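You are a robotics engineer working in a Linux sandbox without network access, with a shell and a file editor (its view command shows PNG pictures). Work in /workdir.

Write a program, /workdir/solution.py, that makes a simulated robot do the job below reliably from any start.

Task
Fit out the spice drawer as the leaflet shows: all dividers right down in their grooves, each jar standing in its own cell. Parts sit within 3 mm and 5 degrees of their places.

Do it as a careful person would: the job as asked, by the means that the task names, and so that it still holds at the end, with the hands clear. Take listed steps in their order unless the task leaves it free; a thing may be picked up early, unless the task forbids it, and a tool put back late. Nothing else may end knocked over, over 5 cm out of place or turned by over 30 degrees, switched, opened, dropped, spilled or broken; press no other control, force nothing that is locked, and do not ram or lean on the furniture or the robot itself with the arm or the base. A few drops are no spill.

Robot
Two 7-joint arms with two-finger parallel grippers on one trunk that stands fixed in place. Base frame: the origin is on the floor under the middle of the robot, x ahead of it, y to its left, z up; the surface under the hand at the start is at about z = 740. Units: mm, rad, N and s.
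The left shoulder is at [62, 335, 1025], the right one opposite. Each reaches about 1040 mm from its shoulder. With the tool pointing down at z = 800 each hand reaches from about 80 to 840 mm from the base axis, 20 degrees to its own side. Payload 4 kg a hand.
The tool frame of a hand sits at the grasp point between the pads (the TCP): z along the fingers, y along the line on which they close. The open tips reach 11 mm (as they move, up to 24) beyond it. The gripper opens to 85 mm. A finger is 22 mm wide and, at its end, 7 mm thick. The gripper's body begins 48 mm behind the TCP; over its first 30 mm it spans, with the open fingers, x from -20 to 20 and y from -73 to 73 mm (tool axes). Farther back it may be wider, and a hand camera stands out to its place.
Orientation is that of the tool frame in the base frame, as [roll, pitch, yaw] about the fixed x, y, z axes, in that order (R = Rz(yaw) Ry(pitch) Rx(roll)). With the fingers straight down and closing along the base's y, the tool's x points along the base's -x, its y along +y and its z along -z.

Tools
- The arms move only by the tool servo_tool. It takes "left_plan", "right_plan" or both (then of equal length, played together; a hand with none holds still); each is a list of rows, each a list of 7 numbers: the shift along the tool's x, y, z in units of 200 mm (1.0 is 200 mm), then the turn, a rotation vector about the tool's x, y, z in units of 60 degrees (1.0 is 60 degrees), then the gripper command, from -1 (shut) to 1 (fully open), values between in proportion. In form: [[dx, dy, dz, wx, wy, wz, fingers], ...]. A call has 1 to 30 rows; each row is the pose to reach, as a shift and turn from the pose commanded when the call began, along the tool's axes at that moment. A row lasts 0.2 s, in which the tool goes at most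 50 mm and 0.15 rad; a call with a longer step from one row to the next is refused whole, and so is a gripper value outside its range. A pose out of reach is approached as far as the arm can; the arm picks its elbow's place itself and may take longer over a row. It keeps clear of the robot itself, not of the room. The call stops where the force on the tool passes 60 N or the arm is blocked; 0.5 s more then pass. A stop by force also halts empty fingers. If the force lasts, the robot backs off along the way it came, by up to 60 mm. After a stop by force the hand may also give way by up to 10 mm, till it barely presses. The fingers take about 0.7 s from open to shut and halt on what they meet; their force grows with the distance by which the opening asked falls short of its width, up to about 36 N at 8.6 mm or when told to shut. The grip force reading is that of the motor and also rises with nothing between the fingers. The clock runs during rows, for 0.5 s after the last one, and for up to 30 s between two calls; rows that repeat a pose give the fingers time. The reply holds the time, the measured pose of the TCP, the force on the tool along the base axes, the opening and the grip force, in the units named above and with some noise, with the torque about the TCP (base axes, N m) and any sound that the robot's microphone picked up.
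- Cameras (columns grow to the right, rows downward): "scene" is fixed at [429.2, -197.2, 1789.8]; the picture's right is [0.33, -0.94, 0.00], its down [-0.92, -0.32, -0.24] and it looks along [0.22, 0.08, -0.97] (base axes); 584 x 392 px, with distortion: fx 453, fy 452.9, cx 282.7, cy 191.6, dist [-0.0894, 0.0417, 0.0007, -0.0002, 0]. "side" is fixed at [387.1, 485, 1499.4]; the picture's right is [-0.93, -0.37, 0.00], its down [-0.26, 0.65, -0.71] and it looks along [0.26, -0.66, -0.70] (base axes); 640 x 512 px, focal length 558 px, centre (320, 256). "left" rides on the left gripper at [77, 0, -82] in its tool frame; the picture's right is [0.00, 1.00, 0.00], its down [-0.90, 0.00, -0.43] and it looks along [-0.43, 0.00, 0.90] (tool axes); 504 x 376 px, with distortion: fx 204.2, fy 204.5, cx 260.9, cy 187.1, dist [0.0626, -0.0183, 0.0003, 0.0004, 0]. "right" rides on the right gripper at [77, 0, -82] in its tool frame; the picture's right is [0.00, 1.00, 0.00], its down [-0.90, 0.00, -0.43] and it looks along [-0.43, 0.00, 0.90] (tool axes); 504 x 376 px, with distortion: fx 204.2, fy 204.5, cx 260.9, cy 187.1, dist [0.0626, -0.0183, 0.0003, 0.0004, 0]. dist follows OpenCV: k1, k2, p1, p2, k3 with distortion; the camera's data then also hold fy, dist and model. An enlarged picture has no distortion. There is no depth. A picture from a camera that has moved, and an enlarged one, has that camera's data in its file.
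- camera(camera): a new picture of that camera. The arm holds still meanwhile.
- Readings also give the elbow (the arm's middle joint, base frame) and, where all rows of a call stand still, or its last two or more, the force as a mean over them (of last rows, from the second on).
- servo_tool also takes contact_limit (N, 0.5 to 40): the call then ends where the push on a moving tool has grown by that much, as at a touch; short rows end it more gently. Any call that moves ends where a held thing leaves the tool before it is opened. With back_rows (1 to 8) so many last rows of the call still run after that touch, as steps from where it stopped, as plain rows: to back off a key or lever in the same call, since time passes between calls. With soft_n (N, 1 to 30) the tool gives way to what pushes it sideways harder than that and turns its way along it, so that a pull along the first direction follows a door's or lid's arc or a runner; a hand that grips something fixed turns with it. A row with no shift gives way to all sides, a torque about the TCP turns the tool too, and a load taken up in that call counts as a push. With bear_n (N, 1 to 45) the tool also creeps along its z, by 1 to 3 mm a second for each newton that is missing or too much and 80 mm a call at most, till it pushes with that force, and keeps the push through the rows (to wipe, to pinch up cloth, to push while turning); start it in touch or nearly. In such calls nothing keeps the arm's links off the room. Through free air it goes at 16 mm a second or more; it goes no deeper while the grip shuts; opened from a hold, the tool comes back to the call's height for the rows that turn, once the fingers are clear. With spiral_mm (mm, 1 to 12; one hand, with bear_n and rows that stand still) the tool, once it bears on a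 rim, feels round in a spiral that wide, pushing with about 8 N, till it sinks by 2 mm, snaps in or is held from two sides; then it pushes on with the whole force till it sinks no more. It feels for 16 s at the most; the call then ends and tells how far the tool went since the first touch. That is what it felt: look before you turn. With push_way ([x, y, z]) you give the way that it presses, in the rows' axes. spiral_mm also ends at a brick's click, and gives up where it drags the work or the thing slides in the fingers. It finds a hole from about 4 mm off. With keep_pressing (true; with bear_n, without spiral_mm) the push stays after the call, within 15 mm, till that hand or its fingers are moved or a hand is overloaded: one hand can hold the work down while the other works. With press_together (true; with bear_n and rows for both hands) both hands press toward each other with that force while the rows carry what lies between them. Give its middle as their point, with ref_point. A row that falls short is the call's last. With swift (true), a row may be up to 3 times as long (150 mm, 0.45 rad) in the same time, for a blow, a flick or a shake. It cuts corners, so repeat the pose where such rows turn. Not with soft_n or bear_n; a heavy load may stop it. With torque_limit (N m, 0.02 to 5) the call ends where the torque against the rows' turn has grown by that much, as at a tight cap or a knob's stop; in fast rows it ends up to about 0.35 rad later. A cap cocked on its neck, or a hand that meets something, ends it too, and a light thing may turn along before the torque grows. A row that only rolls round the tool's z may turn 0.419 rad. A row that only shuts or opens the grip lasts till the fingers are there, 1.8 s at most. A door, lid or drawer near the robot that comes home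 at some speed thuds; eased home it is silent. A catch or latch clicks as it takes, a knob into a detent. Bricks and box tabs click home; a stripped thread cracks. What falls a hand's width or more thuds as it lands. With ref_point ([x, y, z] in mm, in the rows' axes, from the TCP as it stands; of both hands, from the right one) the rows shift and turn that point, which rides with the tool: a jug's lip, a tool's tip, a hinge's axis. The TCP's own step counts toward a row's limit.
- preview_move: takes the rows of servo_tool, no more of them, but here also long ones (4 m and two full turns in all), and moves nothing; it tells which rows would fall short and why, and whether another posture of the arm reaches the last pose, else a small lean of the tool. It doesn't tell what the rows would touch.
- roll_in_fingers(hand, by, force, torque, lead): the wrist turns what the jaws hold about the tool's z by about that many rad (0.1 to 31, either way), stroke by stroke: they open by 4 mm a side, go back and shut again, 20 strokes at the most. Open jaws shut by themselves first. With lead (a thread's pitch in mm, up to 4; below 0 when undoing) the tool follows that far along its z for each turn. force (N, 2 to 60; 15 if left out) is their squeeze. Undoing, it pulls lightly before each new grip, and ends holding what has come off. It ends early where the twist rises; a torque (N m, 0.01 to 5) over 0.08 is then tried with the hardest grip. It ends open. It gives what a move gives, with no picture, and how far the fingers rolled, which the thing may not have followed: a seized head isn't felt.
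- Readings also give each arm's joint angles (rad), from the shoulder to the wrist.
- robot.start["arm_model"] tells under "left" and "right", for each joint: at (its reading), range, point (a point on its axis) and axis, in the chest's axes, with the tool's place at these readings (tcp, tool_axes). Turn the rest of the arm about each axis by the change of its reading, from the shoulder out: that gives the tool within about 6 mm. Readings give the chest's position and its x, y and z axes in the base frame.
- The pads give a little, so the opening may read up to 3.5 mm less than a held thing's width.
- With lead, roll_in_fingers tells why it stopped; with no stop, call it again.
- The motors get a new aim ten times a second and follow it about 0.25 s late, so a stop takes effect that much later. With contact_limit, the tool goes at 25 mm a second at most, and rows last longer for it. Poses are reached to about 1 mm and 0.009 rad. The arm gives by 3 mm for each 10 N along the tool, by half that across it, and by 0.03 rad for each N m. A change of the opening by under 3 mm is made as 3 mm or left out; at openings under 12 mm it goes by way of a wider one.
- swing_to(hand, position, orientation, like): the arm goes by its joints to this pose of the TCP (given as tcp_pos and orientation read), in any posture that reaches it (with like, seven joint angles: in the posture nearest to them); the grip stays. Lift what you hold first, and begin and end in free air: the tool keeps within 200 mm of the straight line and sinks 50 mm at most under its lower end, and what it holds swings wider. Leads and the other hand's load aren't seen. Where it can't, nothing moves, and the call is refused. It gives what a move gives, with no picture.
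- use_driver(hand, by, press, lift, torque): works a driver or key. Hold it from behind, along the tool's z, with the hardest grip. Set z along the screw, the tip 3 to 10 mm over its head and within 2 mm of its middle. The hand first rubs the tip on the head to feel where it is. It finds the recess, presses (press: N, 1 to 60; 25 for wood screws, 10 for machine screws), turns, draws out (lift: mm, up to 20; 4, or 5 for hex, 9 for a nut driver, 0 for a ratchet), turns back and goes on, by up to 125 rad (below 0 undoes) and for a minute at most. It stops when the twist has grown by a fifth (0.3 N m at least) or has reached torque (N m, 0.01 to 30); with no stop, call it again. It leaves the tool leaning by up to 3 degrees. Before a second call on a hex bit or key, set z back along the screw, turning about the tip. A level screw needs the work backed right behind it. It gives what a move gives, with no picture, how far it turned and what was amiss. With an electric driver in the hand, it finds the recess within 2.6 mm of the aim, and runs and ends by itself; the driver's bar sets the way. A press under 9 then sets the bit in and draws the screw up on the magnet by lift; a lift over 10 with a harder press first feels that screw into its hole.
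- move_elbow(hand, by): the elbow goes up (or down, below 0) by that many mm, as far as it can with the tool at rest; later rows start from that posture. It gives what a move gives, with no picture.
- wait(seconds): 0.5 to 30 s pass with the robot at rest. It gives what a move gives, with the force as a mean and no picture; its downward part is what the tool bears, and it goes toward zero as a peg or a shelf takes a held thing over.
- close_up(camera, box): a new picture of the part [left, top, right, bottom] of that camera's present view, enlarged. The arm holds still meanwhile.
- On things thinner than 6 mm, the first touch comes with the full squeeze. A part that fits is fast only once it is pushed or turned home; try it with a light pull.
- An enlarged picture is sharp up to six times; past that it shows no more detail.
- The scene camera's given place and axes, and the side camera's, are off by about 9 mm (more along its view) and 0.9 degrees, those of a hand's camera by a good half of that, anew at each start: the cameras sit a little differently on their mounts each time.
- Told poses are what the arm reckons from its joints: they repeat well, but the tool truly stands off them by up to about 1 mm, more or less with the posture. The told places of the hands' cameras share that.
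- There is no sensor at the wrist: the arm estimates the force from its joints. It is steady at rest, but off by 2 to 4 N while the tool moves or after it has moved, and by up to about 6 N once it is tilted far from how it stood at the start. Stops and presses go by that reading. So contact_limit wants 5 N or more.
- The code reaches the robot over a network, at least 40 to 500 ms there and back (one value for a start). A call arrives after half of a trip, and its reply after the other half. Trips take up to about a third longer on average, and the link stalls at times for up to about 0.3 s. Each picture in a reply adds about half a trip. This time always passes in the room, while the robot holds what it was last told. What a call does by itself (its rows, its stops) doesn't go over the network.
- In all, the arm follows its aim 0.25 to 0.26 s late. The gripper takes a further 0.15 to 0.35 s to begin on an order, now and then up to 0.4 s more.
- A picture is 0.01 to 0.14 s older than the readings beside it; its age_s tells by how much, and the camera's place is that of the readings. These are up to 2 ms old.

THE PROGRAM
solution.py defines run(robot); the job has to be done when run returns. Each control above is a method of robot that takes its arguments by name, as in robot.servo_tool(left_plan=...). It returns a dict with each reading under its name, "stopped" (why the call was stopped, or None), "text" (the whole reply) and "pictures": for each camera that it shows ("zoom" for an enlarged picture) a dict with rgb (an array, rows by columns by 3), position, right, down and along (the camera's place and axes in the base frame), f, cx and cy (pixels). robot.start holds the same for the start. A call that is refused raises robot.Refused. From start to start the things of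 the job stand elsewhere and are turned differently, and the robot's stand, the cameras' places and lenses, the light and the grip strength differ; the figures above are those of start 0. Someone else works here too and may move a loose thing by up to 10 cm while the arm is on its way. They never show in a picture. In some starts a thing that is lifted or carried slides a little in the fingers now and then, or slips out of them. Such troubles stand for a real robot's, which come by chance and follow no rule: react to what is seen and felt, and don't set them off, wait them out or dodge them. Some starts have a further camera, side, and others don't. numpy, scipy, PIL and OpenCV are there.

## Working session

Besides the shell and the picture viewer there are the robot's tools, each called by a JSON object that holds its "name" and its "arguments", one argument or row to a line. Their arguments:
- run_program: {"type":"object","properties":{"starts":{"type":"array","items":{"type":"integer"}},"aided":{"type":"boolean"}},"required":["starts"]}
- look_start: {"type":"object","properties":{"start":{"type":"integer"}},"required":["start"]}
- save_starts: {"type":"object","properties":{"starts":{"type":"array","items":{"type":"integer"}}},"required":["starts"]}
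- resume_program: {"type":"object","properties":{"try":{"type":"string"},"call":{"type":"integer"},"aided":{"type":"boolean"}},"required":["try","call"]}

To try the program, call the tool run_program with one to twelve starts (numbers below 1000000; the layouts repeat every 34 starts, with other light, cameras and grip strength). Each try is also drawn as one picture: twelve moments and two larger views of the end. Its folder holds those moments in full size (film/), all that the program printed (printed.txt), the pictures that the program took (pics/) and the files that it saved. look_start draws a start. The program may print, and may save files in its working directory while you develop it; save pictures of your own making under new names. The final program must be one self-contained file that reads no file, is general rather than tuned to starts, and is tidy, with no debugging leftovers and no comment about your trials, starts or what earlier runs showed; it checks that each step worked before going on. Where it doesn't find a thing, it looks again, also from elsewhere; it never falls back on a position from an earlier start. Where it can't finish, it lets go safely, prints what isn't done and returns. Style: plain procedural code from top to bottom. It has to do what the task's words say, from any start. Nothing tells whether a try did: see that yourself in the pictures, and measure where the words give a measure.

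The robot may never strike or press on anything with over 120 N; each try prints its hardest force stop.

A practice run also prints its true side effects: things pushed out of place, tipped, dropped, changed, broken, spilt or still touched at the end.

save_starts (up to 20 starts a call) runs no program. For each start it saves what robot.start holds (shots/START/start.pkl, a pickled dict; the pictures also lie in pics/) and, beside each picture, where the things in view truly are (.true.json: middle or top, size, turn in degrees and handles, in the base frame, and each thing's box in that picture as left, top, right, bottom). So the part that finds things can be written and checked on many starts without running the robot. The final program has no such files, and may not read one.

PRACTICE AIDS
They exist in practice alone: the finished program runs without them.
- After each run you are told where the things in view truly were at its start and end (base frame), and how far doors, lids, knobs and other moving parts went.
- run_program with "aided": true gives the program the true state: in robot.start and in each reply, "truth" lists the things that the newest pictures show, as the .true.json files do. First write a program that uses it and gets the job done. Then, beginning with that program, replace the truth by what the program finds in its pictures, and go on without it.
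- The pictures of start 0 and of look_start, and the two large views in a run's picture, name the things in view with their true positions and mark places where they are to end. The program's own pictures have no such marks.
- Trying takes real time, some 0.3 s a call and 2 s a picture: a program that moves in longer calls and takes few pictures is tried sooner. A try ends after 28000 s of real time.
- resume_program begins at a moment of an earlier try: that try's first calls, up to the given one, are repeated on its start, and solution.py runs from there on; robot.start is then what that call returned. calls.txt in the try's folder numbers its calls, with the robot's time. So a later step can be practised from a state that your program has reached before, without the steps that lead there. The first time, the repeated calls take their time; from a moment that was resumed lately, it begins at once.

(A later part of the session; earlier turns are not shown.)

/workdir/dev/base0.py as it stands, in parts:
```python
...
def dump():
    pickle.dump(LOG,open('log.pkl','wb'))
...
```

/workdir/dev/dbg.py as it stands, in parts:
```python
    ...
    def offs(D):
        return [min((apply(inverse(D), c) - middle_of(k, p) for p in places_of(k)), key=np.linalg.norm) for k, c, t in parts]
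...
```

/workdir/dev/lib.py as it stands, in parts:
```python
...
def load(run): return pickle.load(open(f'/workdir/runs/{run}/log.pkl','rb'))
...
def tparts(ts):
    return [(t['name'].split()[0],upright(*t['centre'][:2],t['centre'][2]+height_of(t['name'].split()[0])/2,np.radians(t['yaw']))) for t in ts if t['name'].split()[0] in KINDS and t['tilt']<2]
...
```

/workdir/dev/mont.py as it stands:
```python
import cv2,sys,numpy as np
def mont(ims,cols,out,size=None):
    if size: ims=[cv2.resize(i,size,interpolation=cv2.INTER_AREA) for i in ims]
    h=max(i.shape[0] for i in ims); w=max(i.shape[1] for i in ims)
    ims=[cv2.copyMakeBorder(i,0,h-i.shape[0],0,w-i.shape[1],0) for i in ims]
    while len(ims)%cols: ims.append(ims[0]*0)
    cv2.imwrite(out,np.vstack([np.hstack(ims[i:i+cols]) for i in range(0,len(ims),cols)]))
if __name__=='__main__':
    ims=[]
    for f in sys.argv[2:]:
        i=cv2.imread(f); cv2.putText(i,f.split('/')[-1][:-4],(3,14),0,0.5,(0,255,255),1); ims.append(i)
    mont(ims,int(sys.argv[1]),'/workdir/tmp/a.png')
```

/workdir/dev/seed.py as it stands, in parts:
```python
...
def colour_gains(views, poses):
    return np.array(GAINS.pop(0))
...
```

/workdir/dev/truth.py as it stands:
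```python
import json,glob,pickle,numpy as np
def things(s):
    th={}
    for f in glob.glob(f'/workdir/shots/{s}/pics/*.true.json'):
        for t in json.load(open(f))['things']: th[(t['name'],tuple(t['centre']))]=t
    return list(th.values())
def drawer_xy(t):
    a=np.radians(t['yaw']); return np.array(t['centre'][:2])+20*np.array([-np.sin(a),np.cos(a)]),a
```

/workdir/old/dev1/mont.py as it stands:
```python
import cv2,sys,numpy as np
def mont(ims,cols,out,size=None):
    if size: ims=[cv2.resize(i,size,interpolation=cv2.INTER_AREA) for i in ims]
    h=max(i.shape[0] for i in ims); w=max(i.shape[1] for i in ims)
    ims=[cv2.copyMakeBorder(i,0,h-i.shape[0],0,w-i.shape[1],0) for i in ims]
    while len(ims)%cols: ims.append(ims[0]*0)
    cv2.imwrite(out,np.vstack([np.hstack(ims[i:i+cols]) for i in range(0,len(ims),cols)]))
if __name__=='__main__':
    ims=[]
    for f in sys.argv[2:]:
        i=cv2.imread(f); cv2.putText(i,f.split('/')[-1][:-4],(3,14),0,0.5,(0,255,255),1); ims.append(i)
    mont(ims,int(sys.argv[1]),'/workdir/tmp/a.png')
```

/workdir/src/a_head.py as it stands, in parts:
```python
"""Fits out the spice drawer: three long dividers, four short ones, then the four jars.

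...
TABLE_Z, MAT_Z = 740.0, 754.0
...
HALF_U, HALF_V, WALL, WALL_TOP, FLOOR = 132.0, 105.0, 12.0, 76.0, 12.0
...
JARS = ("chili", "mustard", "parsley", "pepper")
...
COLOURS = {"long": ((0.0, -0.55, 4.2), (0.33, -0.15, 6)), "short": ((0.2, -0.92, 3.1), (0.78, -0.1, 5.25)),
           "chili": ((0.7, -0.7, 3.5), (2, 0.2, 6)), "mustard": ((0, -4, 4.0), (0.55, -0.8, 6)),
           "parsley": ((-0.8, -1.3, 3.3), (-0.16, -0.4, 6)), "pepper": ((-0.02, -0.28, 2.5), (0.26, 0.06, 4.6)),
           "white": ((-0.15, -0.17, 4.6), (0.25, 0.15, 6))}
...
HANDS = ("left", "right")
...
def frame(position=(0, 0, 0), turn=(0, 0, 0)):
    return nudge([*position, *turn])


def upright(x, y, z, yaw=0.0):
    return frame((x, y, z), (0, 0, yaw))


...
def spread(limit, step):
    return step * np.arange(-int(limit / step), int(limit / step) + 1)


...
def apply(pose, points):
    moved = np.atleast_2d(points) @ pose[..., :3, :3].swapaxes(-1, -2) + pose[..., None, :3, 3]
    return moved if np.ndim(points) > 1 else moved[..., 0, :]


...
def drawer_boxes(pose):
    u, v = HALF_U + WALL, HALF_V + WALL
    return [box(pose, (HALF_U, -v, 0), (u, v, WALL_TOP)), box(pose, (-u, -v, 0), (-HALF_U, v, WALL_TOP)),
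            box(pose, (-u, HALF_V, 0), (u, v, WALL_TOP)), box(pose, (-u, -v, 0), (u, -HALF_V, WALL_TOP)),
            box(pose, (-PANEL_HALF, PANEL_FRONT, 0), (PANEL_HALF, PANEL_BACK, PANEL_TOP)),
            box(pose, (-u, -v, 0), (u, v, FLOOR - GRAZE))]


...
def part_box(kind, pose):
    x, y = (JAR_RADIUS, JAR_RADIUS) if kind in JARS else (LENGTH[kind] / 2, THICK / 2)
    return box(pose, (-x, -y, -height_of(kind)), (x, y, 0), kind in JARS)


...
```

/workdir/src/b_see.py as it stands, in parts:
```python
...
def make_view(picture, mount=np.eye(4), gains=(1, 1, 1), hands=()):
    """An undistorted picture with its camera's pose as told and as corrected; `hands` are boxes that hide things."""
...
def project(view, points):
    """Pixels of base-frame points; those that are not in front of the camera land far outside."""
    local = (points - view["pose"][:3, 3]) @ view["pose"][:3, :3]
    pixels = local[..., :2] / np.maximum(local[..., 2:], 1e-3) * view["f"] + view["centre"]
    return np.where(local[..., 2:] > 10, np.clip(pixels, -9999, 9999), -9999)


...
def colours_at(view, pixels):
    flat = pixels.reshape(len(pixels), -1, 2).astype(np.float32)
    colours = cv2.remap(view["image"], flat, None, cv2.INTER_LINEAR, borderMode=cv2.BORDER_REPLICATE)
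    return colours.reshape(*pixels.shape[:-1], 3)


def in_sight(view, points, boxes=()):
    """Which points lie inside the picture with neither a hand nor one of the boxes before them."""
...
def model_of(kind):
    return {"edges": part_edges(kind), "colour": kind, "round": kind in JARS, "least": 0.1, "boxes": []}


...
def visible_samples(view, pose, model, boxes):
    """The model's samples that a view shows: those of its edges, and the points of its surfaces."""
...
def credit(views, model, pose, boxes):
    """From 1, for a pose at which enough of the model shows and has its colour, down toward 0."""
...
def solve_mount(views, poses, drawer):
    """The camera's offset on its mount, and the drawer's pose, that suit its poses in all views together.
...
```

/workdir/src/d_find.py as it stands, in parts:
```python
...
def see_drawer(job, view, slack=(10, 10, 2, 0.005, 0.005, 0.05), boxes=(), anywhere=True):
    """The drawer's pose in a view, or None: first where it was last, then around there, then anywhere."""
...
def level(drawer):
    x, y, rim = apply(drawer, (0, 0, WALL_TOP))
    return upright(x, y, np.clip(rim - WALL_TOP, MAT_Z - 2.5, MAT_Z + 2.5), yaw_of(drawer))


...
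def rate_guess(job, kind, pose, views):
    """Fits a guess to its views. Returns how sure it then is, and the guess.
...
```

View /workdir/runs/042_start117/film.png

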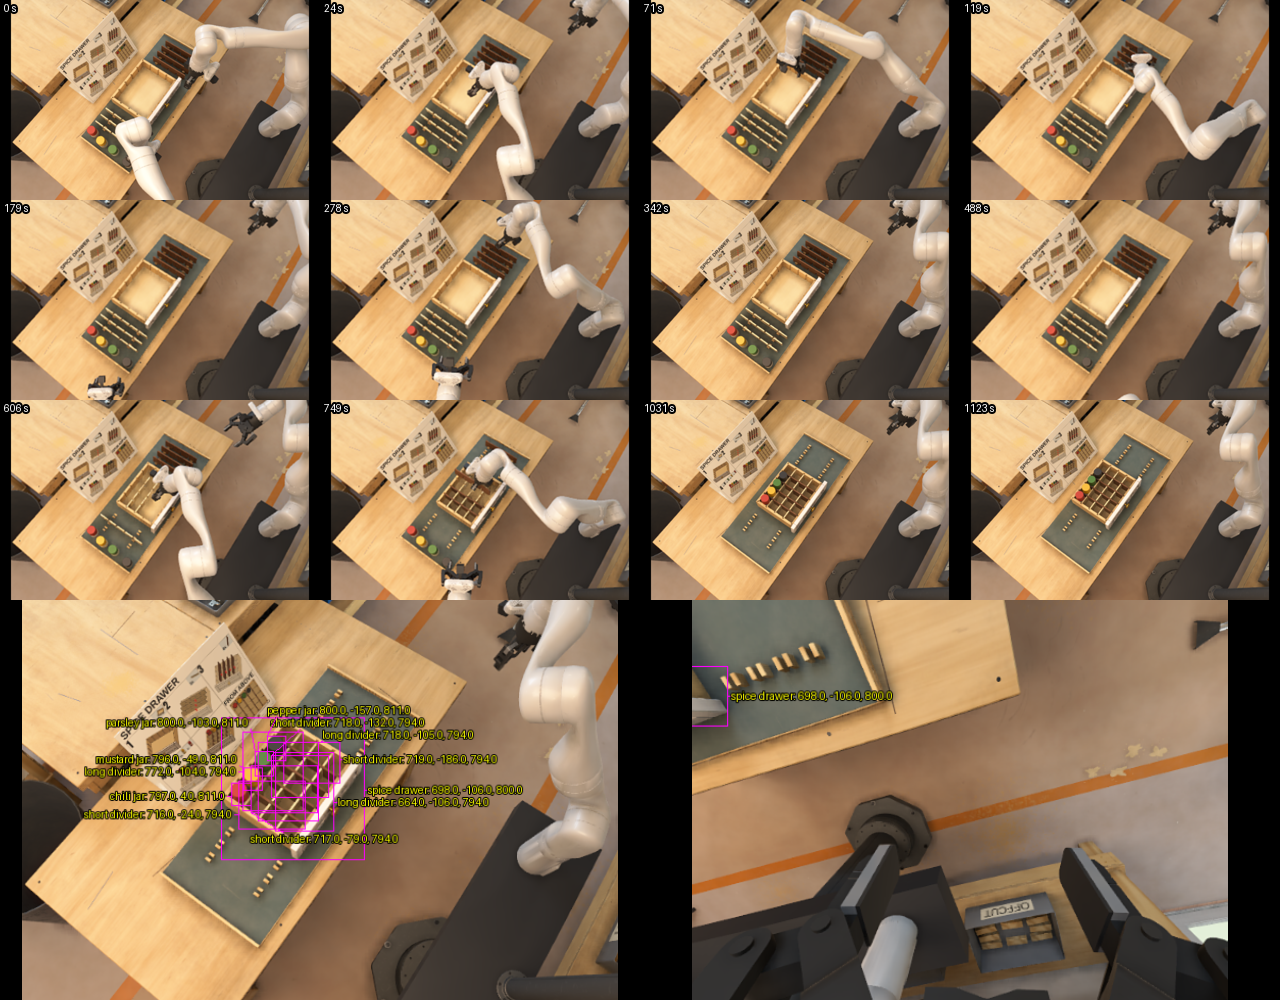

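View /workdir/runs/042_start112/film.png

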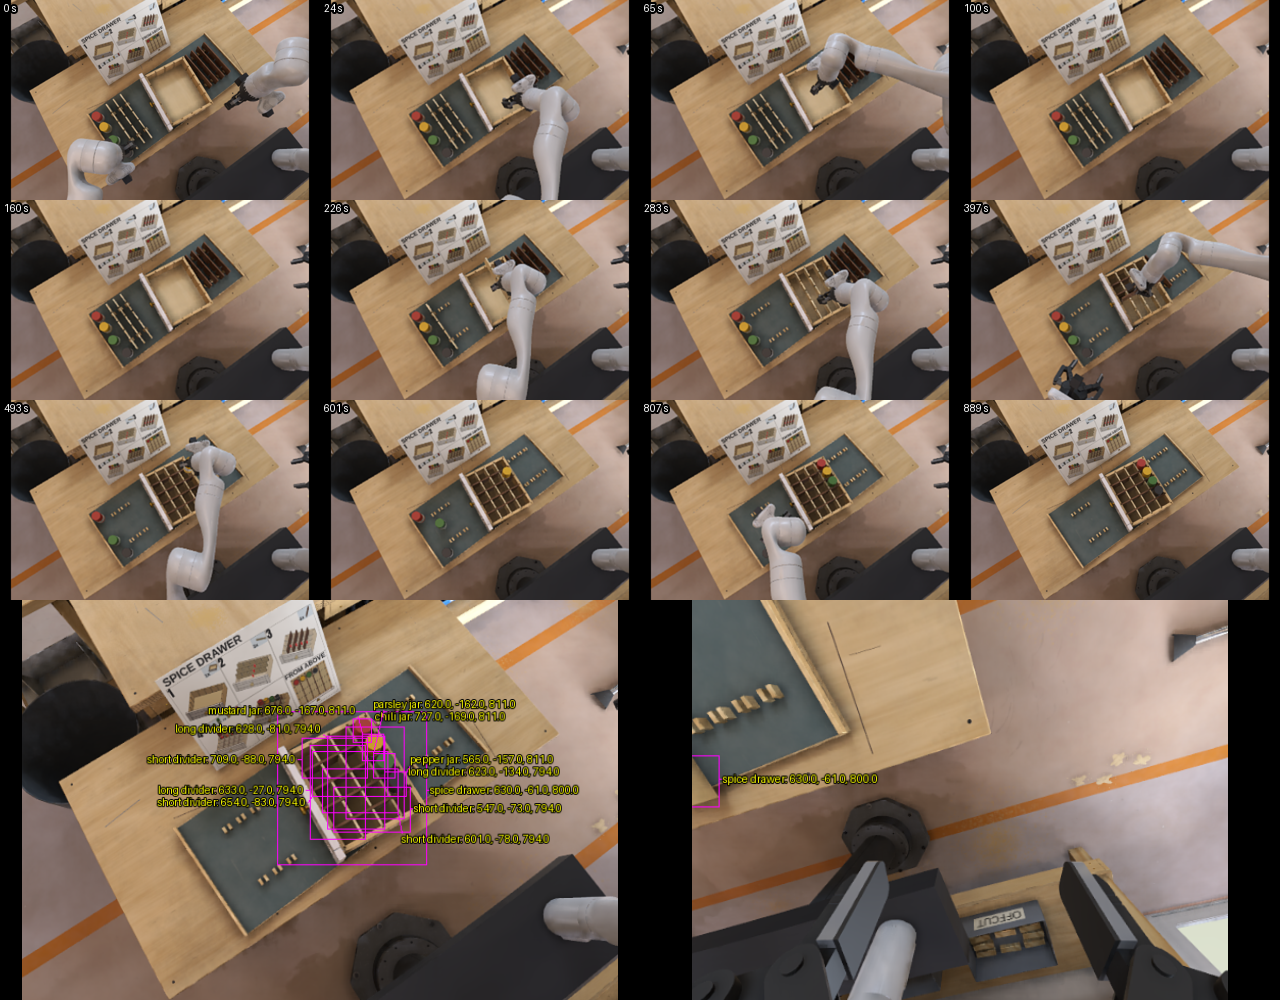

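View /workdir/runs/042_start115/film.png

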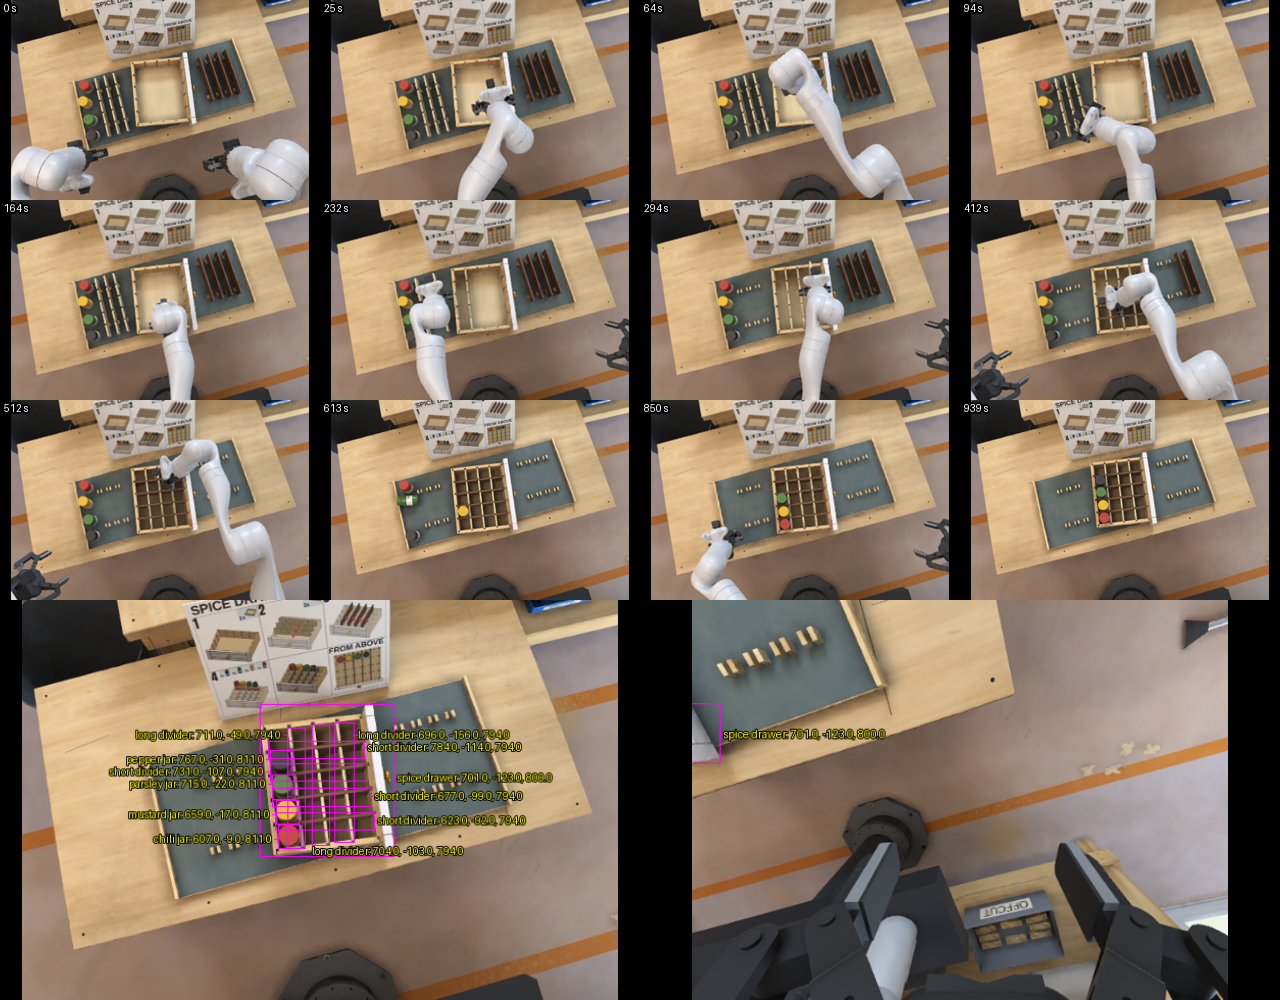

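```bash
cd /workdir && cat >> dev/check042.py <<'E'
    print('     ',[np.round(v[:2],1).tolist() for v in offs(D@upright(x[0],x[1],0,x[2]/100))[7:]], 'yaw',d[2])
E
python3 dev/check042.py | grep yaw; for r in runs/03[5-9]_* runs/04[01]_*; do f=$r/printed.txt; if grep -q "FINAL OK" $f; then echo "$(basename $r) $(grep -E 'SEATED (mustard)' $f | sed -E 's/.*true //; s/ tilt.*//') | $(grep FINAL $f | grep -oE ' [cmp][0-9.]+\([^)]*\)' | tr -d '\n')"; fi; done
```

```text
      [[0.2, -1.0], [-1.8, -2.0], [-1.8, -1.0], [-0.8, 0.0]] yaw -90
      [[0.0, 0.0], [-2.0, 0.0], [-1.0, -1.0], [0.0, 1.0]] yaw -90
      [[1.5, -1.7], [-1.5, 0.8], [0.7, 0.7], [2.0, 0.5]] yaw 175
      [[-0.5, -0.4], [-0.5, -1.3], [-0.4, -0.2], [-0.4, -0.1]] yaw 2
      [[-0.1, -0.2], [-0.1, -1.0], [0.1, -0.8], [0.3, 0.4]] yaw -86
      [[-0.9, -1.6], [-2.3, -2.3], [-0.1, 0.6], [-1.4, -1.1]] yaw -8
      [[-1.8, -0.8], [-1.6, -1.0], [-0.5, 0.8], [-0.3, 0.5]] yaw -5
      [[0.1, -0.1], [-1.0, -2.0], [-0.9, 1.0], [-0.9, 0.1]] yaw -89
      [[-0.1, -0.1], [0.8, -1.1], [-0.1, -1.0], [-0.1, 0.1]] yaw -89
      [[1.0, -1.0], [0.2, 0.2], [0.3, 1.4], [0.3, -0.5]] yaw -87
035_start80 [1.1, -0.7, 0.4] |  c2.0(-1.8,-0.9) m0.9(0.3,-0.8) p1.6(-0.6,-1.5) p0.8(-0.3,0.7)
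035_start81 [0.4, 0.2, 0.2] |  c0.5(-0.0,-0.5) m1.7(1.5,-0.7) p1.2(-1.1,0.4) p2.0(-0.3,-1.9)
035_start82 [-0.1, -0.9, -0.3] |  c1.5(-1.4,-0.6) m1.5(-1.3,-0.8) p0.8(0.7,0.2) p1.6(-1.1,-1.1)
035_start83 [-2.5, -2.2, 0.6] |  c1.1(1.1,0.1) m2.7(2.0,-1.8) p1.7(1.1,1.2) p0.3(0.1,0.3)
035_start84 [-1.7, -0.2, 1.2] |  c1.7(1.7,-0.1) m1.7(-1.3,-1.0) p2.6(1.7,2.0) p0.3(-0.3,0.1)
035_start85 [0.3, 0.6, 0.4] |  c0.8(0.1,0.8) m1.5(1.2,0.9) p0.8(-0.7,0.2) p1.8(-1.7,-0.6)
036_start87 [-0.7, 0.0, 0.2] |  c1.7(-1.5,-0.9) m1.5(-1.5,0.0) p1.5(-1.5,-0.0) p1.8(-1.5,0.9)
036_start88 [-0.2, -0.3, 0.5] |  c1.6(-1.2,-1.1) m1.0(-0.1,-1.0) p0.1(-0.1,0.0) p0.9(0.9,0.1)
036_start89 [0.4, 1.9, 0.1] |  c1.0(-0.5,-0.9) m1.0(0.5,0.9) p0.6(-0.3,0.6) p2.1(-1.9,-0.9)
036_start90 [-1.3, -0.1, -0.1] |  c0.5(-0.5,0.1) m0.5(-0.5,0.1) p1.1(-0.5,1.0) p0.5(0.5,-0.0)
037_start91 [2.5, 1.1, 0.8] |  c1.2(0.9,0.8) m2.8(2.4,1.4) p0.5(0.4,-0.4) p2.4(2.1,1.1)
038_start93 [1.3, 1.8, 0.5] |  c0.7(-0.7,-0.0) m1.0(0.8,0.7) p0.6(-0.6,-0.0) p0.6(-0.2,0.6)
038_start94 [0.2, -1.8, 0.6] |  c0.0(0.0,0.0) m2.0(0.0,-2.0) p0.0(0.0,0.0) p0.0(0.0,0.0)
038_start96 [2.2, -1.1, 0.5] |  c2.3(-1.4,-1.8) m1.0(0.6,-0.8) p0.4(-0.4,0.0) p0.4(-0.3,-0.1)
038_start97 [0.9, -1.6, 0.9] |  c0.4(0.3,-0.2) m1.1(0.3,-1.1) p0.6(-0.6,0.1) p1.3(-0.6,1.2)
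040_start92 [-2.2, 0.9, 0.6] |  c0.3(0.3,-0.1) m0.7(-0.7,-0.0) p1.6(1.3,-1.0) p0.3(0.3,0.1)
041_start95 [-0.5, -1.0, 0.1] |  c1.2(-0.5,1.1) m1.1(0.5,-0.9) p1.8(-1.5,-1.0) p1.2(-0.5,-1.1)
```

```bash
cd /workdir && ls runs/042_start117/pics | head -60 | tr '\n' ' '; grep -n "def centre_jar" -A22 src/g_job.py
```

```text
000_left.json 000_left.png 000_right.json 000_right.png 000_scene.json 000_scene.png 000_side.json 000_side.png 007_scene.json 007_scene.png 010_left.json 010_left.png 012_left.json 012_left.png 015_left.json 015_left.png 018_left.json 018_left.png 020_left.json 020_left.png 026_right.json 026_right.png 028_right.json 028_right.png 031_right.json 031_right.png 034_right.json 034_right.png 036_right.json 036_right.png 040_left.json 040_left.png 043_left.json 043_left.png 045_left.json 045_left.png 049_right.json 049_right.png 052_right.json 052_right.png 054_right.json 054_right.png 058_left.json 058_left.png 059_zoom.json 059_zoom.png 063_left.json 063_left.png 066_left.json 066_left.png 068_left.json 068_left.png 071_left.json 071_left.png 073_left.json 073_left.png 078_left.json 078_left.png 081_scene.json 081_scene.png 208:def centre_jar(job, hand, kind, place):
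209-    """Takes a jar that stands off the middle of its cell, between the open fingers, again and sets it right."""
210-    for _ in range(3):
211-        offset = pose_in_place(job, work_views(job, hand, kind, job["drawer"] @ place), kind, place)
212-        if offset is None or np.linalg.norm(offset[:2, 3]) < 1.3 or abs(offset[2, 3]) > SEATED:
213-            return
214-        held = inverse(told_pose(job, hand)) @ job["drawer"] @ place @ frame(offset[:3, 3])
215-        held[1, 3] = 0
216-        job["aim"][hand] = told_pose(job, hand)
217-        set_jaws(job, hand, 2 * JAR_RADIUS - SQUEEZE)
218-        job["holder"], job["held"] = hand, (kind, held)
219-        seat = job["drawer"] @ place @ inverse(held)
220-        settle(job, hand, raised(seat, 3))
221-        try_move(job, hand, raised(job["aim"][hand], -9), step=2, contact_limit=6)
222-        release(job, hand)
223-
224-
225-def put_down(job):
226-    """Stands the held part where one of its kind stood, or else lays it where it was taken from or where it is."""
227-    hand, (kind, held) = job["holder"], job["held"]
228-    spots = np.array([pose for name, pose in job["stands"] if name == kind]).reshape(-1, 4, 4)
229-    spots = sorted(in_the_open(job, kind, spots, -12), key=lambda spot: gap_between(spot, job["taken from"])[0])
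230-    for spot in [*spots, job["taken from"]]:
```

```bash
cd /workdir && python3 - <<'E'
import re,glob,collections,numpy as np
D=collections.defaultdict(list); F=collections.defaultdict(list)
for f in sorted(glob.glob('runs/02[4-9]*/printed.txt')+glob.glob('runs/0[34]*/printed.txt')):
    seq=[]
    for l in open(f,errors='ignore'):
        m=re.match(r'\s+misfit (\w+) (\[.*?\]) ([\d.]+) true (\[.*?\])',l)
        if m and m.group(1) not in('long','short'): seq.append((m.group(1),np.array(eval(m.group(2)))[:3],float(m.group(3)),np.array(eval(m.group(4)))))
        if l.startswith('=='): seq=[]
        m=re.match(r'SEATED (\w+) .* true (\[.*?\])',l)
        if m and seq and m.group(1)==seq[-1][0]: D[m.group(1)].append((f.split('/')[1],seq,np.array(eval(m.group(2))))); seq=[]
        if l.startswith('FINAL OK'):
            for k,(a,b) in zip(('chili','mustard','parsley','pepper'),re.findall(r'\(([-\d.]+),([-\d.]+)\)',l)): F[k].append((f.split('/')[1],float(a),float(b)))
for k,v in D.items():
    for name,sel in (('old',lambda r:r[:3]<'033'),('new',lambda r:r[:3]>='033')):
        w=[x for x in v if sel(x[0])]
        n=np.array([len(s)-1 for _,s,_ in w]); last=np.array([s[-2][1][:2] for _,s,_ in w]); err=np.array([s[-2][3][:2] for _,s,_ in w]); fin=np.array([x[1:] for x in F[k] if sel(x[0])])
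        print(k,name,len(w),'looks',np.bincount(n),'last meas rms',np.sqrt((last**2).sum(1).mean()).round(2),'err rms',np.sqrt((err**2).sum(1).mean()).round(2),'merit',np.mean([s[-2][2] for _,s,_ in w]).round(2),'final rms',np.sqrt((fin**2).sum(1).mean()).round(2),'max',np.hypot(*fin.T).max().round(1))
for r,s,t in D['mustard'][-20:]: print(r,' | '.join(f'{o[:2].round(1).tolist()} {m} e{e[:2].tolist()}' for _,o,m,e in s))
E
python3 - <<'E'
import cv2,numpy as np
cv2.imwrite('/workdir/tmp/m117.png',np.hstack([cv2.imread(f'/workdir/runs/042_start117/pics/{n}_left.png') for n in ('040','043','045')]))
E
```

```text
chili old 18 looks [0 7 7 4] last meas rms 1.31 err rms 1.78 merit 0.77 final rms 1.46 max 2.6
chili new 18 looks [0 9 8 1] last meas rms 0.77 err rms 0.84 merit 0.84 final rms 1.27 max 2.3
mustard old 18 looks [0 8 8 2] last meas rms 0.87 err rms 0.99 merit 0.86 final rms 1.55 max 2.2
mustard new 18 looks [ 0 12  6] last meas rms 0.93 err rms 1.02 merit 0.83 final rms 1.52 max 2.8
parsley old 18 looks [ 0  4 11  3] last meas rms 0.93 err rms 0.89 merit 0.83 final rms 1.17 max 2.0
parsley new 18 looks [0 8 8 2] last meas rms 0.95 err rms 0.98 merit 0.8 final rms 1.23 max 2.6
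pepper old 17 looks [ 0 10  5  2] last meas rms 0.86 err rms 1.0 merit 0.83 final rms 1.42 max 2.2
pepper new 18 looks [0 6 8 4] last meas rms 1.19 err rms 1.44 merit 0.8 final rms 1.29 max 2.4
031_start78 [0.7, 2.1] 0.9 e[0.7, 0.3] | [0.6, -1.1] 0.8 e[-0.2, 0.2] | [1.1, -1.1] 0.94 e[-0.2, 0.5]
031_start79 [-1.4, 0.7] 0.9 e[-0.6, -1.2] | [0.2, 0.1] 0.9 e[-0.0, -0.4] | [0.2, 0.3] 0.94 e[-0.4, -1.0]
035_start80 [1.0, 0.3] 0.81 e[-0.3, -0.8] | [1.1, -0.2] 0.84 e[0.1, -0.3]
035_start81 [1.6, -1.6] 0.91 e[0.2, -0.1] | [0.5, -0.1] 0.81 e[0.2, 0.3] | [0.3, -0.0] 0.89 e[0.2, 0.1]
035_start82 [0.8, -0.6] 0.9 e[-1.0, -0.2] | [0.3, -0.7] 0.97 e[-0.3, -0.3]
035_start83 [-1.7, -0.5] 0.84 e[-0.6, -0.3] | [0.6, -1.1] 0.73 e[-1.2, -0.7] | [-0.6, -1.5] 0.92 e[-1.8, -0.8]
035_start84 [-0.9, 0.2] 0.84 e[-0.8, -0.4] | [-1.5, 0.3] 0.89 e[-0.1, -0.4]
035_start85 [0.5, 1.1] 0.85 e[-0.0, -1.0] | [0.9, 0.9] 0.89 e[-0.4, -0.4]
036_start87 [-0.7, -0.2] 0.86 e[0.7, -0.4] | [-1.0, 0.1] 0.93 e[0.4, -0.1]
036_start88 [0.6, -0.5] 0.82 e[0.4, 0.3] | [0.3, -0.6] 0.91 e[-0.4, 0.3]
036_start89 [0.8, 0.7] 0.86 e[-0.7, 1.2] | [1.0, 0.7] 0.88 e[-0.7, 1.1]
036_start90 [-0.3, 0.5] 0.82 e[-0.4, -0.0] | [-0.3, -0.4] 0.91 e[-0.9, 0.3]
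037_start91 [0.6, 0.5] 0.84 e[1.4, 0.7] | [1.4, 0.5] 0.89 e[1.1, 0.7]
038_start92 [-1.6, 1.8] 0.81 e[-0.4, 0.4] | [-0.6, 0.1] 0.88 e[-0.4, 0.2] | [-1.2, 0.2] 0.9 e[-0.9, 0.1]
038_start93 [0.8, 0.9] 0.79 e[0.1, 1.1] | [1.3, 0.6] 0.89 e[-0.0, 1.2]
038_start94 [-1.4, -1.2] 0.84 e[0.4, 0.0] | [-0.6, -0.1] 0.84 e[0.7, -1.1] | [-0.3, -0.4] 0.93 e[0.7, -1.3]
038_start96 [1.0, -0.2] 0.81 e[1.2, -0.5] | [1.2, -0.3] 0.86 e[1.0, -1.0]
038_start97 [0.8, -1.0] 0.87 e[0.1, -0.8] | [0.6, -0.8] 0.91 e[0.3, -0.7]
040_start92 [0.6, -1.5] 0.8 e[0.4, 0.5] | [-0.7, 0.1] 0.84 e[-0.1, 1.1] | [-0.9, 0.2] 0.92 e[-1.2, 0.8]
041_start95 [-2.1, -0.0] 0.77 e[0.2, -0.1] | [-0.5, -0.4] 0.83 e[0.7, -0.8] | [-0.8, -0.6] 0.92 e[0.3, -0.5]
```

View /workdir/tmp/m117.png

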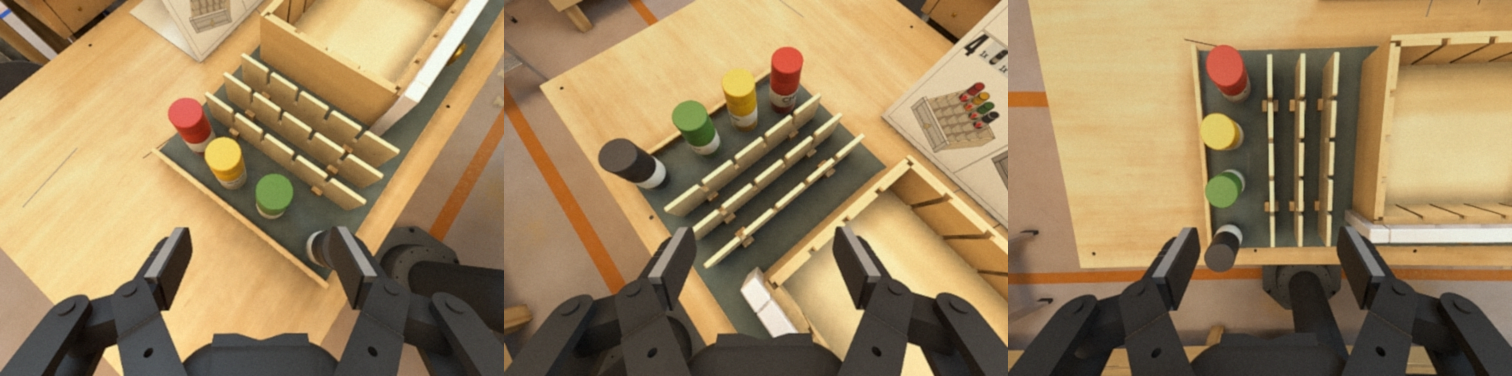

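```bash
cd /workdir && cat runs/042_start117/pics/040_left.json | head -c 700; echo; cat > dev/t_must.py <<'E'
import sys
exec(open('/workdir/dev/lib.py').read())
import os
def pic(run,name):
    p=json.load(open(f'/workdir/runs/{run}/pics/{name}.json')); p['rgb']=cv2.imread(f'/workdir/runs/{run}/pics/{name}.png')[:,:,::-1].copy(); return p
def calib(run,hand,d):
    names=sorted(f[:-4] for f in os.listdir(f'/workdir/runs/{run}/pics') if f.endswith(hand+'.png'))[1:]
    job=dict(drawer=upright(d[0],d[1],MAT_Z,np.radians(d[2]))@frame((0,20,0)),fitted=[],loose=[],failed=[],setbacks=0,stands=[])
    job['home']=job['drawer']
    vs=[make_view(pic(run,n)) for n in names[:5]]; ps=[see_drawer(job,v,(15, 15, 18, 0.012, 0.012, 0.05)) for v in vs]
    vs,ps=zip(*[(v,p) for v,p in zip(vs,ps) if p is not None])
    mount,drawer,miss=solve_mount(vs,ps,job['drawer']); job['drawer']=level(drawer)
    return job,mount,colour_gains(vs,ps),names[5:]
def hue(view,pts):
    c=np.log(np.maximum(colours_at(view,project(view,pts)),0)+2); return np.c_[c[:,0]-c[:,1],c[:,2]-c[:,1],c[:,:2].max(1)]
if __name__=='__main__':
    run='042_start117'; job,mount,gains,names=calib(run,'left',(700,-106,-89)); print(gains)
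    vs=[make_view(pic(run,n),mount,gains) for n in names[:3]]
    for k,xy in zip(JARS,((800,233),(728,246),(652,245),(559,252))):
        P=upright(*xy,MAT_Z+90); m=model_of(k)
        print(k,'rated',round(rate_guess(job,k,P,vs)[0],2),'credit',round(credit(vs,m,P,[]),2))
        for v in vs:
            pts=apply(P,visible_samples(v,P,m,[])[1]); top=pts[:,2]>MAT_Z+89
            print('    top',np.median(hue(v,pts[top]),0),'side',np.median(hue(v,pts[~top]),0) if (~top).any() else '',COLOURS[k])
E
OMP_NUM_THREADS=1 python3 dev/t_must.py | grep -v drawer
```

```text
{"position": [631.3, 295.7, 1056.6], "right": [-0.7828, -0.6222, 0.0006], "down": [-0.602, 0.757, -0.2541], "along": [0.1577, -0.1993, -0.9671], "f": 204.2, "cx": 260.9, "cy": 187.1, "fy": 204.5, "dist": [0.0626, -0.0183, 0.0003, 0.0004, 0], "model": "radial", "age_s": 0.02}
[1.05 1.   1.01]
chili rated 0.97 credit 1
    top [ 0.85 -0.08  5.49] side [ 1.18 -0.65  4.95] ((0.7, -0.7, 3.5), (2, 0.2, 6))
    top [ 0.98 -0.29  5.46] side [ 1.14 -0.53  4.82] ((0.7, -0.7, 3.5), (2, 0.2, 6))
    top [ 0.84 -0.24  5.41] side [ 1.02 -0.42  4.74] ((0.7, -0.7, 3.5), (2, 0.2, 6))
mustard rated 0.61 credit 0.58
    top [ 0.18 -0.71  5.55] side [ 0.42 -1.32  5.06] ((0, -4, 4.0), (0.55, -0.8, 6))
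    top [ 0.17 -0.73  5.52] side [ 0.39 -1.74  5.01] ((0, -4, 4.0), (0.55, -0.8, 6))
    top [ 0.15 -0.65  5.47] side  ((0, -4, 4.0), (0.55, -0.8, 6))
parsley rated 0.71 credit 0.68
    top [-0.19 -0.64  5.05] side  ((-0.8, -1.3, 3.3), (-0.16, -0.4, 6))
    top [-0.14 -0.64  5.06] side [-0.23 -0.87  4.38] ((-0.8, -1.3, 3.3), (-0.16, -0.4, 6))
    top [-0.13 -0.6   5.05] side  ((-0.8, -1.3, 3.3), (-0.16, -0.4, 6))
pepper rated 0.81 credit 0.87
    top [ 0.21 -0.23  4.29] side  ((-0.02, -0.28, 2.5), (0.26, 0.06, 4.6))
    top [ 0.2  -0.16  4.65] side [ 0.16 -0.15  3.89] ((-0.02, -0.28, 2.5), (0.26, 0.06, 4.6))
    top [ 0.19 -0.16  4.55] side [ 0.13 -0.14  3.96] ((-0.02, -0.28, 2.5), (0.26, 0.06, 4.6))
```

```bash
cd /workdir && ls runs | sed 's/_start.*//' | uniq -c | awk '{printf "%s:%s ",$2,$1}'; echo; ls runs/*/log.pkl | wc -l; for r in runs/0*; do n=$(ls $r/pics 2>/dev/null | wc -l); [ $n -gt 40 ] && echo -n "$(basename $r) "; done; echo; ls shots | wc -l; df -h /workdir | tail -1
```

```text
003:1 004:1 005:1 006:1 007:1 008:1 009:1 010:6 011:1 012:12 013:12 014:8 015:8 016:4 017:1 018:8 019:4 020:8 021:6 024:8 025:8 026:1 027:1 028:1 029:1 030:6 031:6 032:10 033:1 034:1 035:6 036:6 037:1 038:6 039:1 040:1 041:1 042:10 
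131
008_start20 009_start20 010_start0 010_start10 010_start19 010_start2 010_start5 010_start9 011_start14 012_start11 012_start12 012_start13 012_start15 012_start16 012_start17 012_start18 012_start4 012_start7 012_start8 013_start12 013_start21 013_start22 013_start23 013_start24 013_start25 013_start26 013_start27 013_start29 013_start3 013_start6 014_start30 014_start31 014_start33 014_start34 014_start35 014_start36 014_start37 015_start30 015_start31 015_start32 015_start33 015_start34 015_start36 015_start38 015_start39 016_start30 016_start31 016_start37 016_start39 018_start10 018_start15 018_start31 018_start32 018_start33 018_start45 018_start53 018_start56 020_start15 020_start33 020_start40 020_start41 020_start42 020_start43 020_start44 020_start56 021_start41 021_start42 021_start46 021_start47 021_start48 021_start49 024_start50 024_start51 024_start52 024_start54 024_start55 024_start57 024_start62 024_start69 025_start58 025_start59 025_start60 025_start61 025_start63 025_start64 025_start65 025_start66 027_start63 028_start65 029_start59 030_start67 030_start68 030_start70 030_start71 030_start72 030_start73 031_start74 031_start75 031_start76 031_start77 031_start78 031_start79 032_start100 032_start101 032_start102 032_start103 032_start104 032_start105 032_start106 032_start107 032_start108 032_start109 035_start80 035_start81 035_start82 035_start83 035_start84 035_start85 036_start86 036_start87 036_start88 036_start89 036_start90 036_start91 037_start91 038_start92 038_start93 038_start94 038_start95 038_start96 038_start97 039_start95 040_start92 041_start95 042_start110 042_start111 042_start112 042_start113 042_start114 042_start115 042_start116 042_start117 042_start118 042_start119 
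74
/dev/vda        252G   18G   64G  22% /
```

```bash
cd /workdir && cat dev/truth.py; ls shots/8 shots/8/pics; cat > dev/t_hues.py <<'E'
import sys
__name__='x'
exec(open('/workdir/dev/t_must.py').read())
def dbg(*a): pass
def dbg_drawer(*a): pass
def layout(s):
    ts={}
    for f in glob.glob(f'/workdir/shots/{s%34}/pics/*.true.json'):
        d=json.load(open(f)); d=d if isinstance(d,list) else next(v for v in d.values() if isinstance(v,list))
        for t in d: ts[(t['name'],tuple(t['centre']))]=t
    return list(ts.values())
runs={}
for r in sorted(os.listdir('/workdir/runs')):
    if r[:3]>='018' and r[:3] not in ('026','027','028','029','033','034','037','039','040','041') and len(os.listdir(f'/workdir/runs/{r}/pics'))>40: runs[int(r.split('start')[1])]=r
out={}
for s,run in sorted(runs.items())[int(sys.argv[1])::2]:
    try:
        ts=layout(s); d=[t for t in ts if t['name']=='spice drawer'][0]
        rec={}
        for hand in HANDS:
            job,mount,gains,names=calib(run,hand,(*d['centre'][:2],d['yaw']))
            vs=[make_view(pic(run,n),mount,gains) for n in names[:3]]; parts=tparts(ts); rec['gains'+hand]=gains
            for i,(k,P) in enumerate(parts):
                if (k=='short')!=(hand=='right'): continue
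                boxes=drawer_boxes(job['drawer'])+[part_box(*q) for j,q in enumerate(parts) if j!=i]
                for v in vs:
                    pts=apply(P,visible_samples(v,P,model_of(k),boxes)[1])
                    if len(pts):
                        top=pts[:,2]>P[2,3]-1; h=hue(v,pts)
                        rec.setdefault(k+' top',[]).append(h[top]); rec.setdefault(k+' side',[]).append(h[~top])
            if hand=='left':
                jars=[P for k,P in parts if k in JARS]; y=max(P[1,3] for P in jars); x=np.mean([P[0,3] for P in jars])
                boxes=drawer_boxes(job['drawer'])+[part_box(*q) for q in parts]
                for name,pts in (('table',np.array([(x+a,y+b,TABLE_Z) for a in spread(90,15) for b in (90,110,130)])),
                                 ('mat',np.array([(x+a,y+b,MAT_Z) for a in spread(120,10) for b in (-38,-30,10)])),
                                 ('floor',apply(job['drawer'],np.array([(a,b,FLOOR) for a in spread(100,20) for b in spread(80,20)]))),
                                 ('wall',apply(job['drawer'],np.array([(a,b,40) for a in (-HALF_U,HALF_U,-HALF_U-WALL,HALF_U+WALL) for b in spread(80,7)])))):
                    for v in vs:
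                        p=pts[in_sight(v,pts,boxes)]
                        if len(p): rec.setdefault(name,[]).append(hue(v,p))
        out[s]={k:(np.concatenate(v) if isinstance(v,list) else v) for k,v in rec.items()}
    except Exception as e: print(s,run,repr(e)[:100])
pickle.dump(out,open(f'/workdir/tmp/hues{sys.argv[1]}.pkl','wb')); print(len(out))
E
(OMP_NUM_THREADS=1 timeout 560 python3 dev/t_hues.py 0 & OMP_NUM_THREADS=1 timeout 560 python3 dev/t_hues.py 1; wait) 2>&1 | tail -20
```

```text
import json,glob,pickle,numpy as np
def things(s):
    th={}
    for f in glob.glob(f'/workdir/shots/{s}/pics/*.true.json'):
        for t in json.load(open(f))['things']: th[(t['name'],tuple(t['centre']))]=t
    return list(th.values())
def drawer_xy(t):
    a=np.radians(t['yaw']); return np.array(t['centre'][:2])+20*np.array([-np.sin(a),np.cos(a)]),a
shots/8:
pics
start.pkl

shots/8/pics:
000_left.json
000_left.png
000_left.true.json
000_right.json
000_right.png
000_right.true.json
000_scene.json
000_scene.png
000_scene.true.json
000_side.json
000_side.png
000_side.true.json
42
41
```

```bash
cd /workdir && cat > dev/t_hues2.py <<'E'
import pickle,numpy as np,sys,cv2
sys.path.insert(0,'/workdir'); from solution import COLOURS
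H={**pickle.load(open('/workdir/tmp/hues0.pkl','rb')),**pickle.load(open('/workdir/tmp/hues1.pkl','rb'))}
np.set_printoptions(precision=2,suppress=True,linewidth=200)
for key in [f'{k} {p}' for k in ('chili','mustard','parsley','pepper','long','short') for p in ('top','side')]+['table','floor','wall','mat']:
    S=[s for s in H if key in H[s] and len(H[s][key])>3]; M=np.array([np.median(H[s][key],0) for s in S])
    line=f'{key:13} min {M.min(0)} med {np.median(M,0)} max {M.max(0)}'
    k=key.split()[0]
    if k in COLOURS:
        lo,hi=map(np.array,COLOURS[k]); sh=np.array([((H[s][key]>=lo)&(H[s][key]<=hi)).all(1).mean() for s in S]); o=np.argsort(sh)[:5]
        line+=' worst '+' '.join(f'{S[i]}:{sh[i]:.2f}' for i in o)
    print(line)
print('gains',np.percentile([H[s]['gainsleft'] for s in H],[0,5,50,95,100],axis=0))
im=np.full((520,1500,3),255,np.uint8)
col={'mustard top':(0,200,230),'mustard side':(0,140,160),'parsley top':(0,180,0),'parsley side':(0,90,0),'table':(200,0,200),'floor':(255,100,0),'wall':(150,50,50),'mat':(150,150,0),'pepper top':(0,0,0),'pepper side':(120,120,120),'chili top':(0,0,255),'long side':(255,200,200),'short side':(40,60,130)}
for j,(a,b,ra,rb) in enumerate([(2,1,(3.4,5.7),(-2,0.3)),(2,0,(3.4,5.7),(-0.6,1.3)),(0,1,(-0.6,1.0),(-1.6,0.3))]):
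    px=lambda u,v:(int(j*500+30+(u-ra[0])/(ra[1]-ra[0])*460),int(495-(v-rb[0])/(rb[1]-rb[0])*490))
    for v in np.arange(np.ceil(rb[0]*5)/5,rb[1],0.2): cv2.line(im,px(ra[0],v),px(ra[1],v),(225,225,225)); cv2.putText(im,f'{v:.1f}',(j*500,px(ra[0],v)[1]+3),0,0.35,(0,0,0))
    for u in np.arange(ra[0],ra[1],0.2): cv2.line(im,px(u,rb[0]),px(u,rb[1]),(225,225,225)); cv2.putText(im,f'{u:.1f}',(px(u,rb[0])[0]-10,512),0,0.35,(0,0,0))
    for key,c in col.items():
        for s in H:
            if key in H[s] and len(H[s][key])>3: m=np.median(H[s][key],0); cv2.circle(im,px(m[a],m[b]),2,c,-1)
for i,(k,c) in enumerate(col.items()): cv2.putText(im,k,(40,320+13*i),0,0.4,c)
cv2.imwrite('/workdir/tmp/hues.png',im)
E
python3 dev/t_hues2.py
```

```text
chili top     min [ 0.59 -0.31  4.99] med [ 0.92 -0.21  5.21] max [1.09 0.04 5.46] worst 62:0.00 96:0.43 89:0.50 55:0.50 102:0.50
chili side    min [ 1.02 -0.6   4.36] med [ 1.1  -0.45  4.66] max [ 1.16 -0.3   5.07] worst 111:0.71 48:0.71 82:0.71 61:0.73 52:0.74
mustard top   min [ 0.09 -1.43  5.19] med [ 0.28 -1.14  5.42] max [ 0.3  -0.71  5.57] worst 117:0.00 62:0.57 96:0.59 115:0.67 102:0.67
mustard side  min [ 0.27 -1.84  4.5 ] med [ 0.33 -1.48  4.85] max [ 0.4  -1.24  5.22] worst 31:0.75 41:0.75 45:0.75 43:0.75 47:0.75
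parsley top   min [-0.33 -0.74  4.55] med [-0.28 -0.66  4.81] max [-0.14 -0.53  5.05] worst 117:0.33 62:0.74 111:0.81 96:0.93 43:1.00
parsley side  min [-0.38 -0.94  3.93] med [-0.32 -0.81  4.26] max [-0.17 -0.65  4.64] worst 48:0.54 115:0.54 82:0.54 55:0.58 102:0.58
pepper top    min [ 0.1  -0.17  3.88] med [ 0.13 -0.1   4.22] max [ 0.2  -0.03  4.57] worst 117:0.52 83:0.78 106:0.78 62:0.89 58:0.89
pepper side   min [ 0.05 -0.23  3.38] med [ 0.1  -0.13  3.77] max [ 0.19 -0.03  4.14] worst 102:0.58 82:0.64 48:0.67 62:0.67 113:0.75
long top      min [-0.02 -0.27  5.13] med [ 0.14 -0.26  5.41] max [ 0.15 -0.15  5.56] worst 58:0.12 106:0.87 42:0.89 62:0.96 113:0.97
long side     min [ 0.15 -0.48  4.32] med [ 0.24 -0.42  4.65] max [ 0.28 -0.33  4.93] worst 92:0.67 66:0.77 46:0.80 47:0.81 42:0.81
short top     min [ 0.29 -0.34  4.37] med [ 0.34 -0.28  4.79] max [ 0.43 -0.23  5.06] worst 62:0.84 68:0.86 113:0.89 116:0.90 102:0.91
short side    min [ 0.35 -0.53  3.69] med [ 0.38 -0.38  4.  ] max [ 0.48 -0.31  4.33] worst 68:0.76 116:0.83 62:0.87 50:0.87 110:0.88
table         min [ 0.16 -0.42  5.04] med [ 0.23 -0.37  5.29] max [ 0.25 -0.27  5.51]
floor         min [ 0.07 -0.31  5.  ] med [ 0.15 -0.29  5.29] max [ 0.16 -0.18  5.53]
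wall          min [ 0.19 -0.62  4.56] med [ 0.33 -0.53  4.88] max [ 0.37 -0.36  5.45]
mat           min [-0.03 -0.2   3.71] med [ 0.   -0.13  4.07] max [ 0.08 -0.06  4.43]
gains [[0.91 1.   0.92]
 [0.94 1.   0.94]
 [1.   1.   1.01]
 [1.06 1.   1.07]
 [1.09 1.   1.08]]
```

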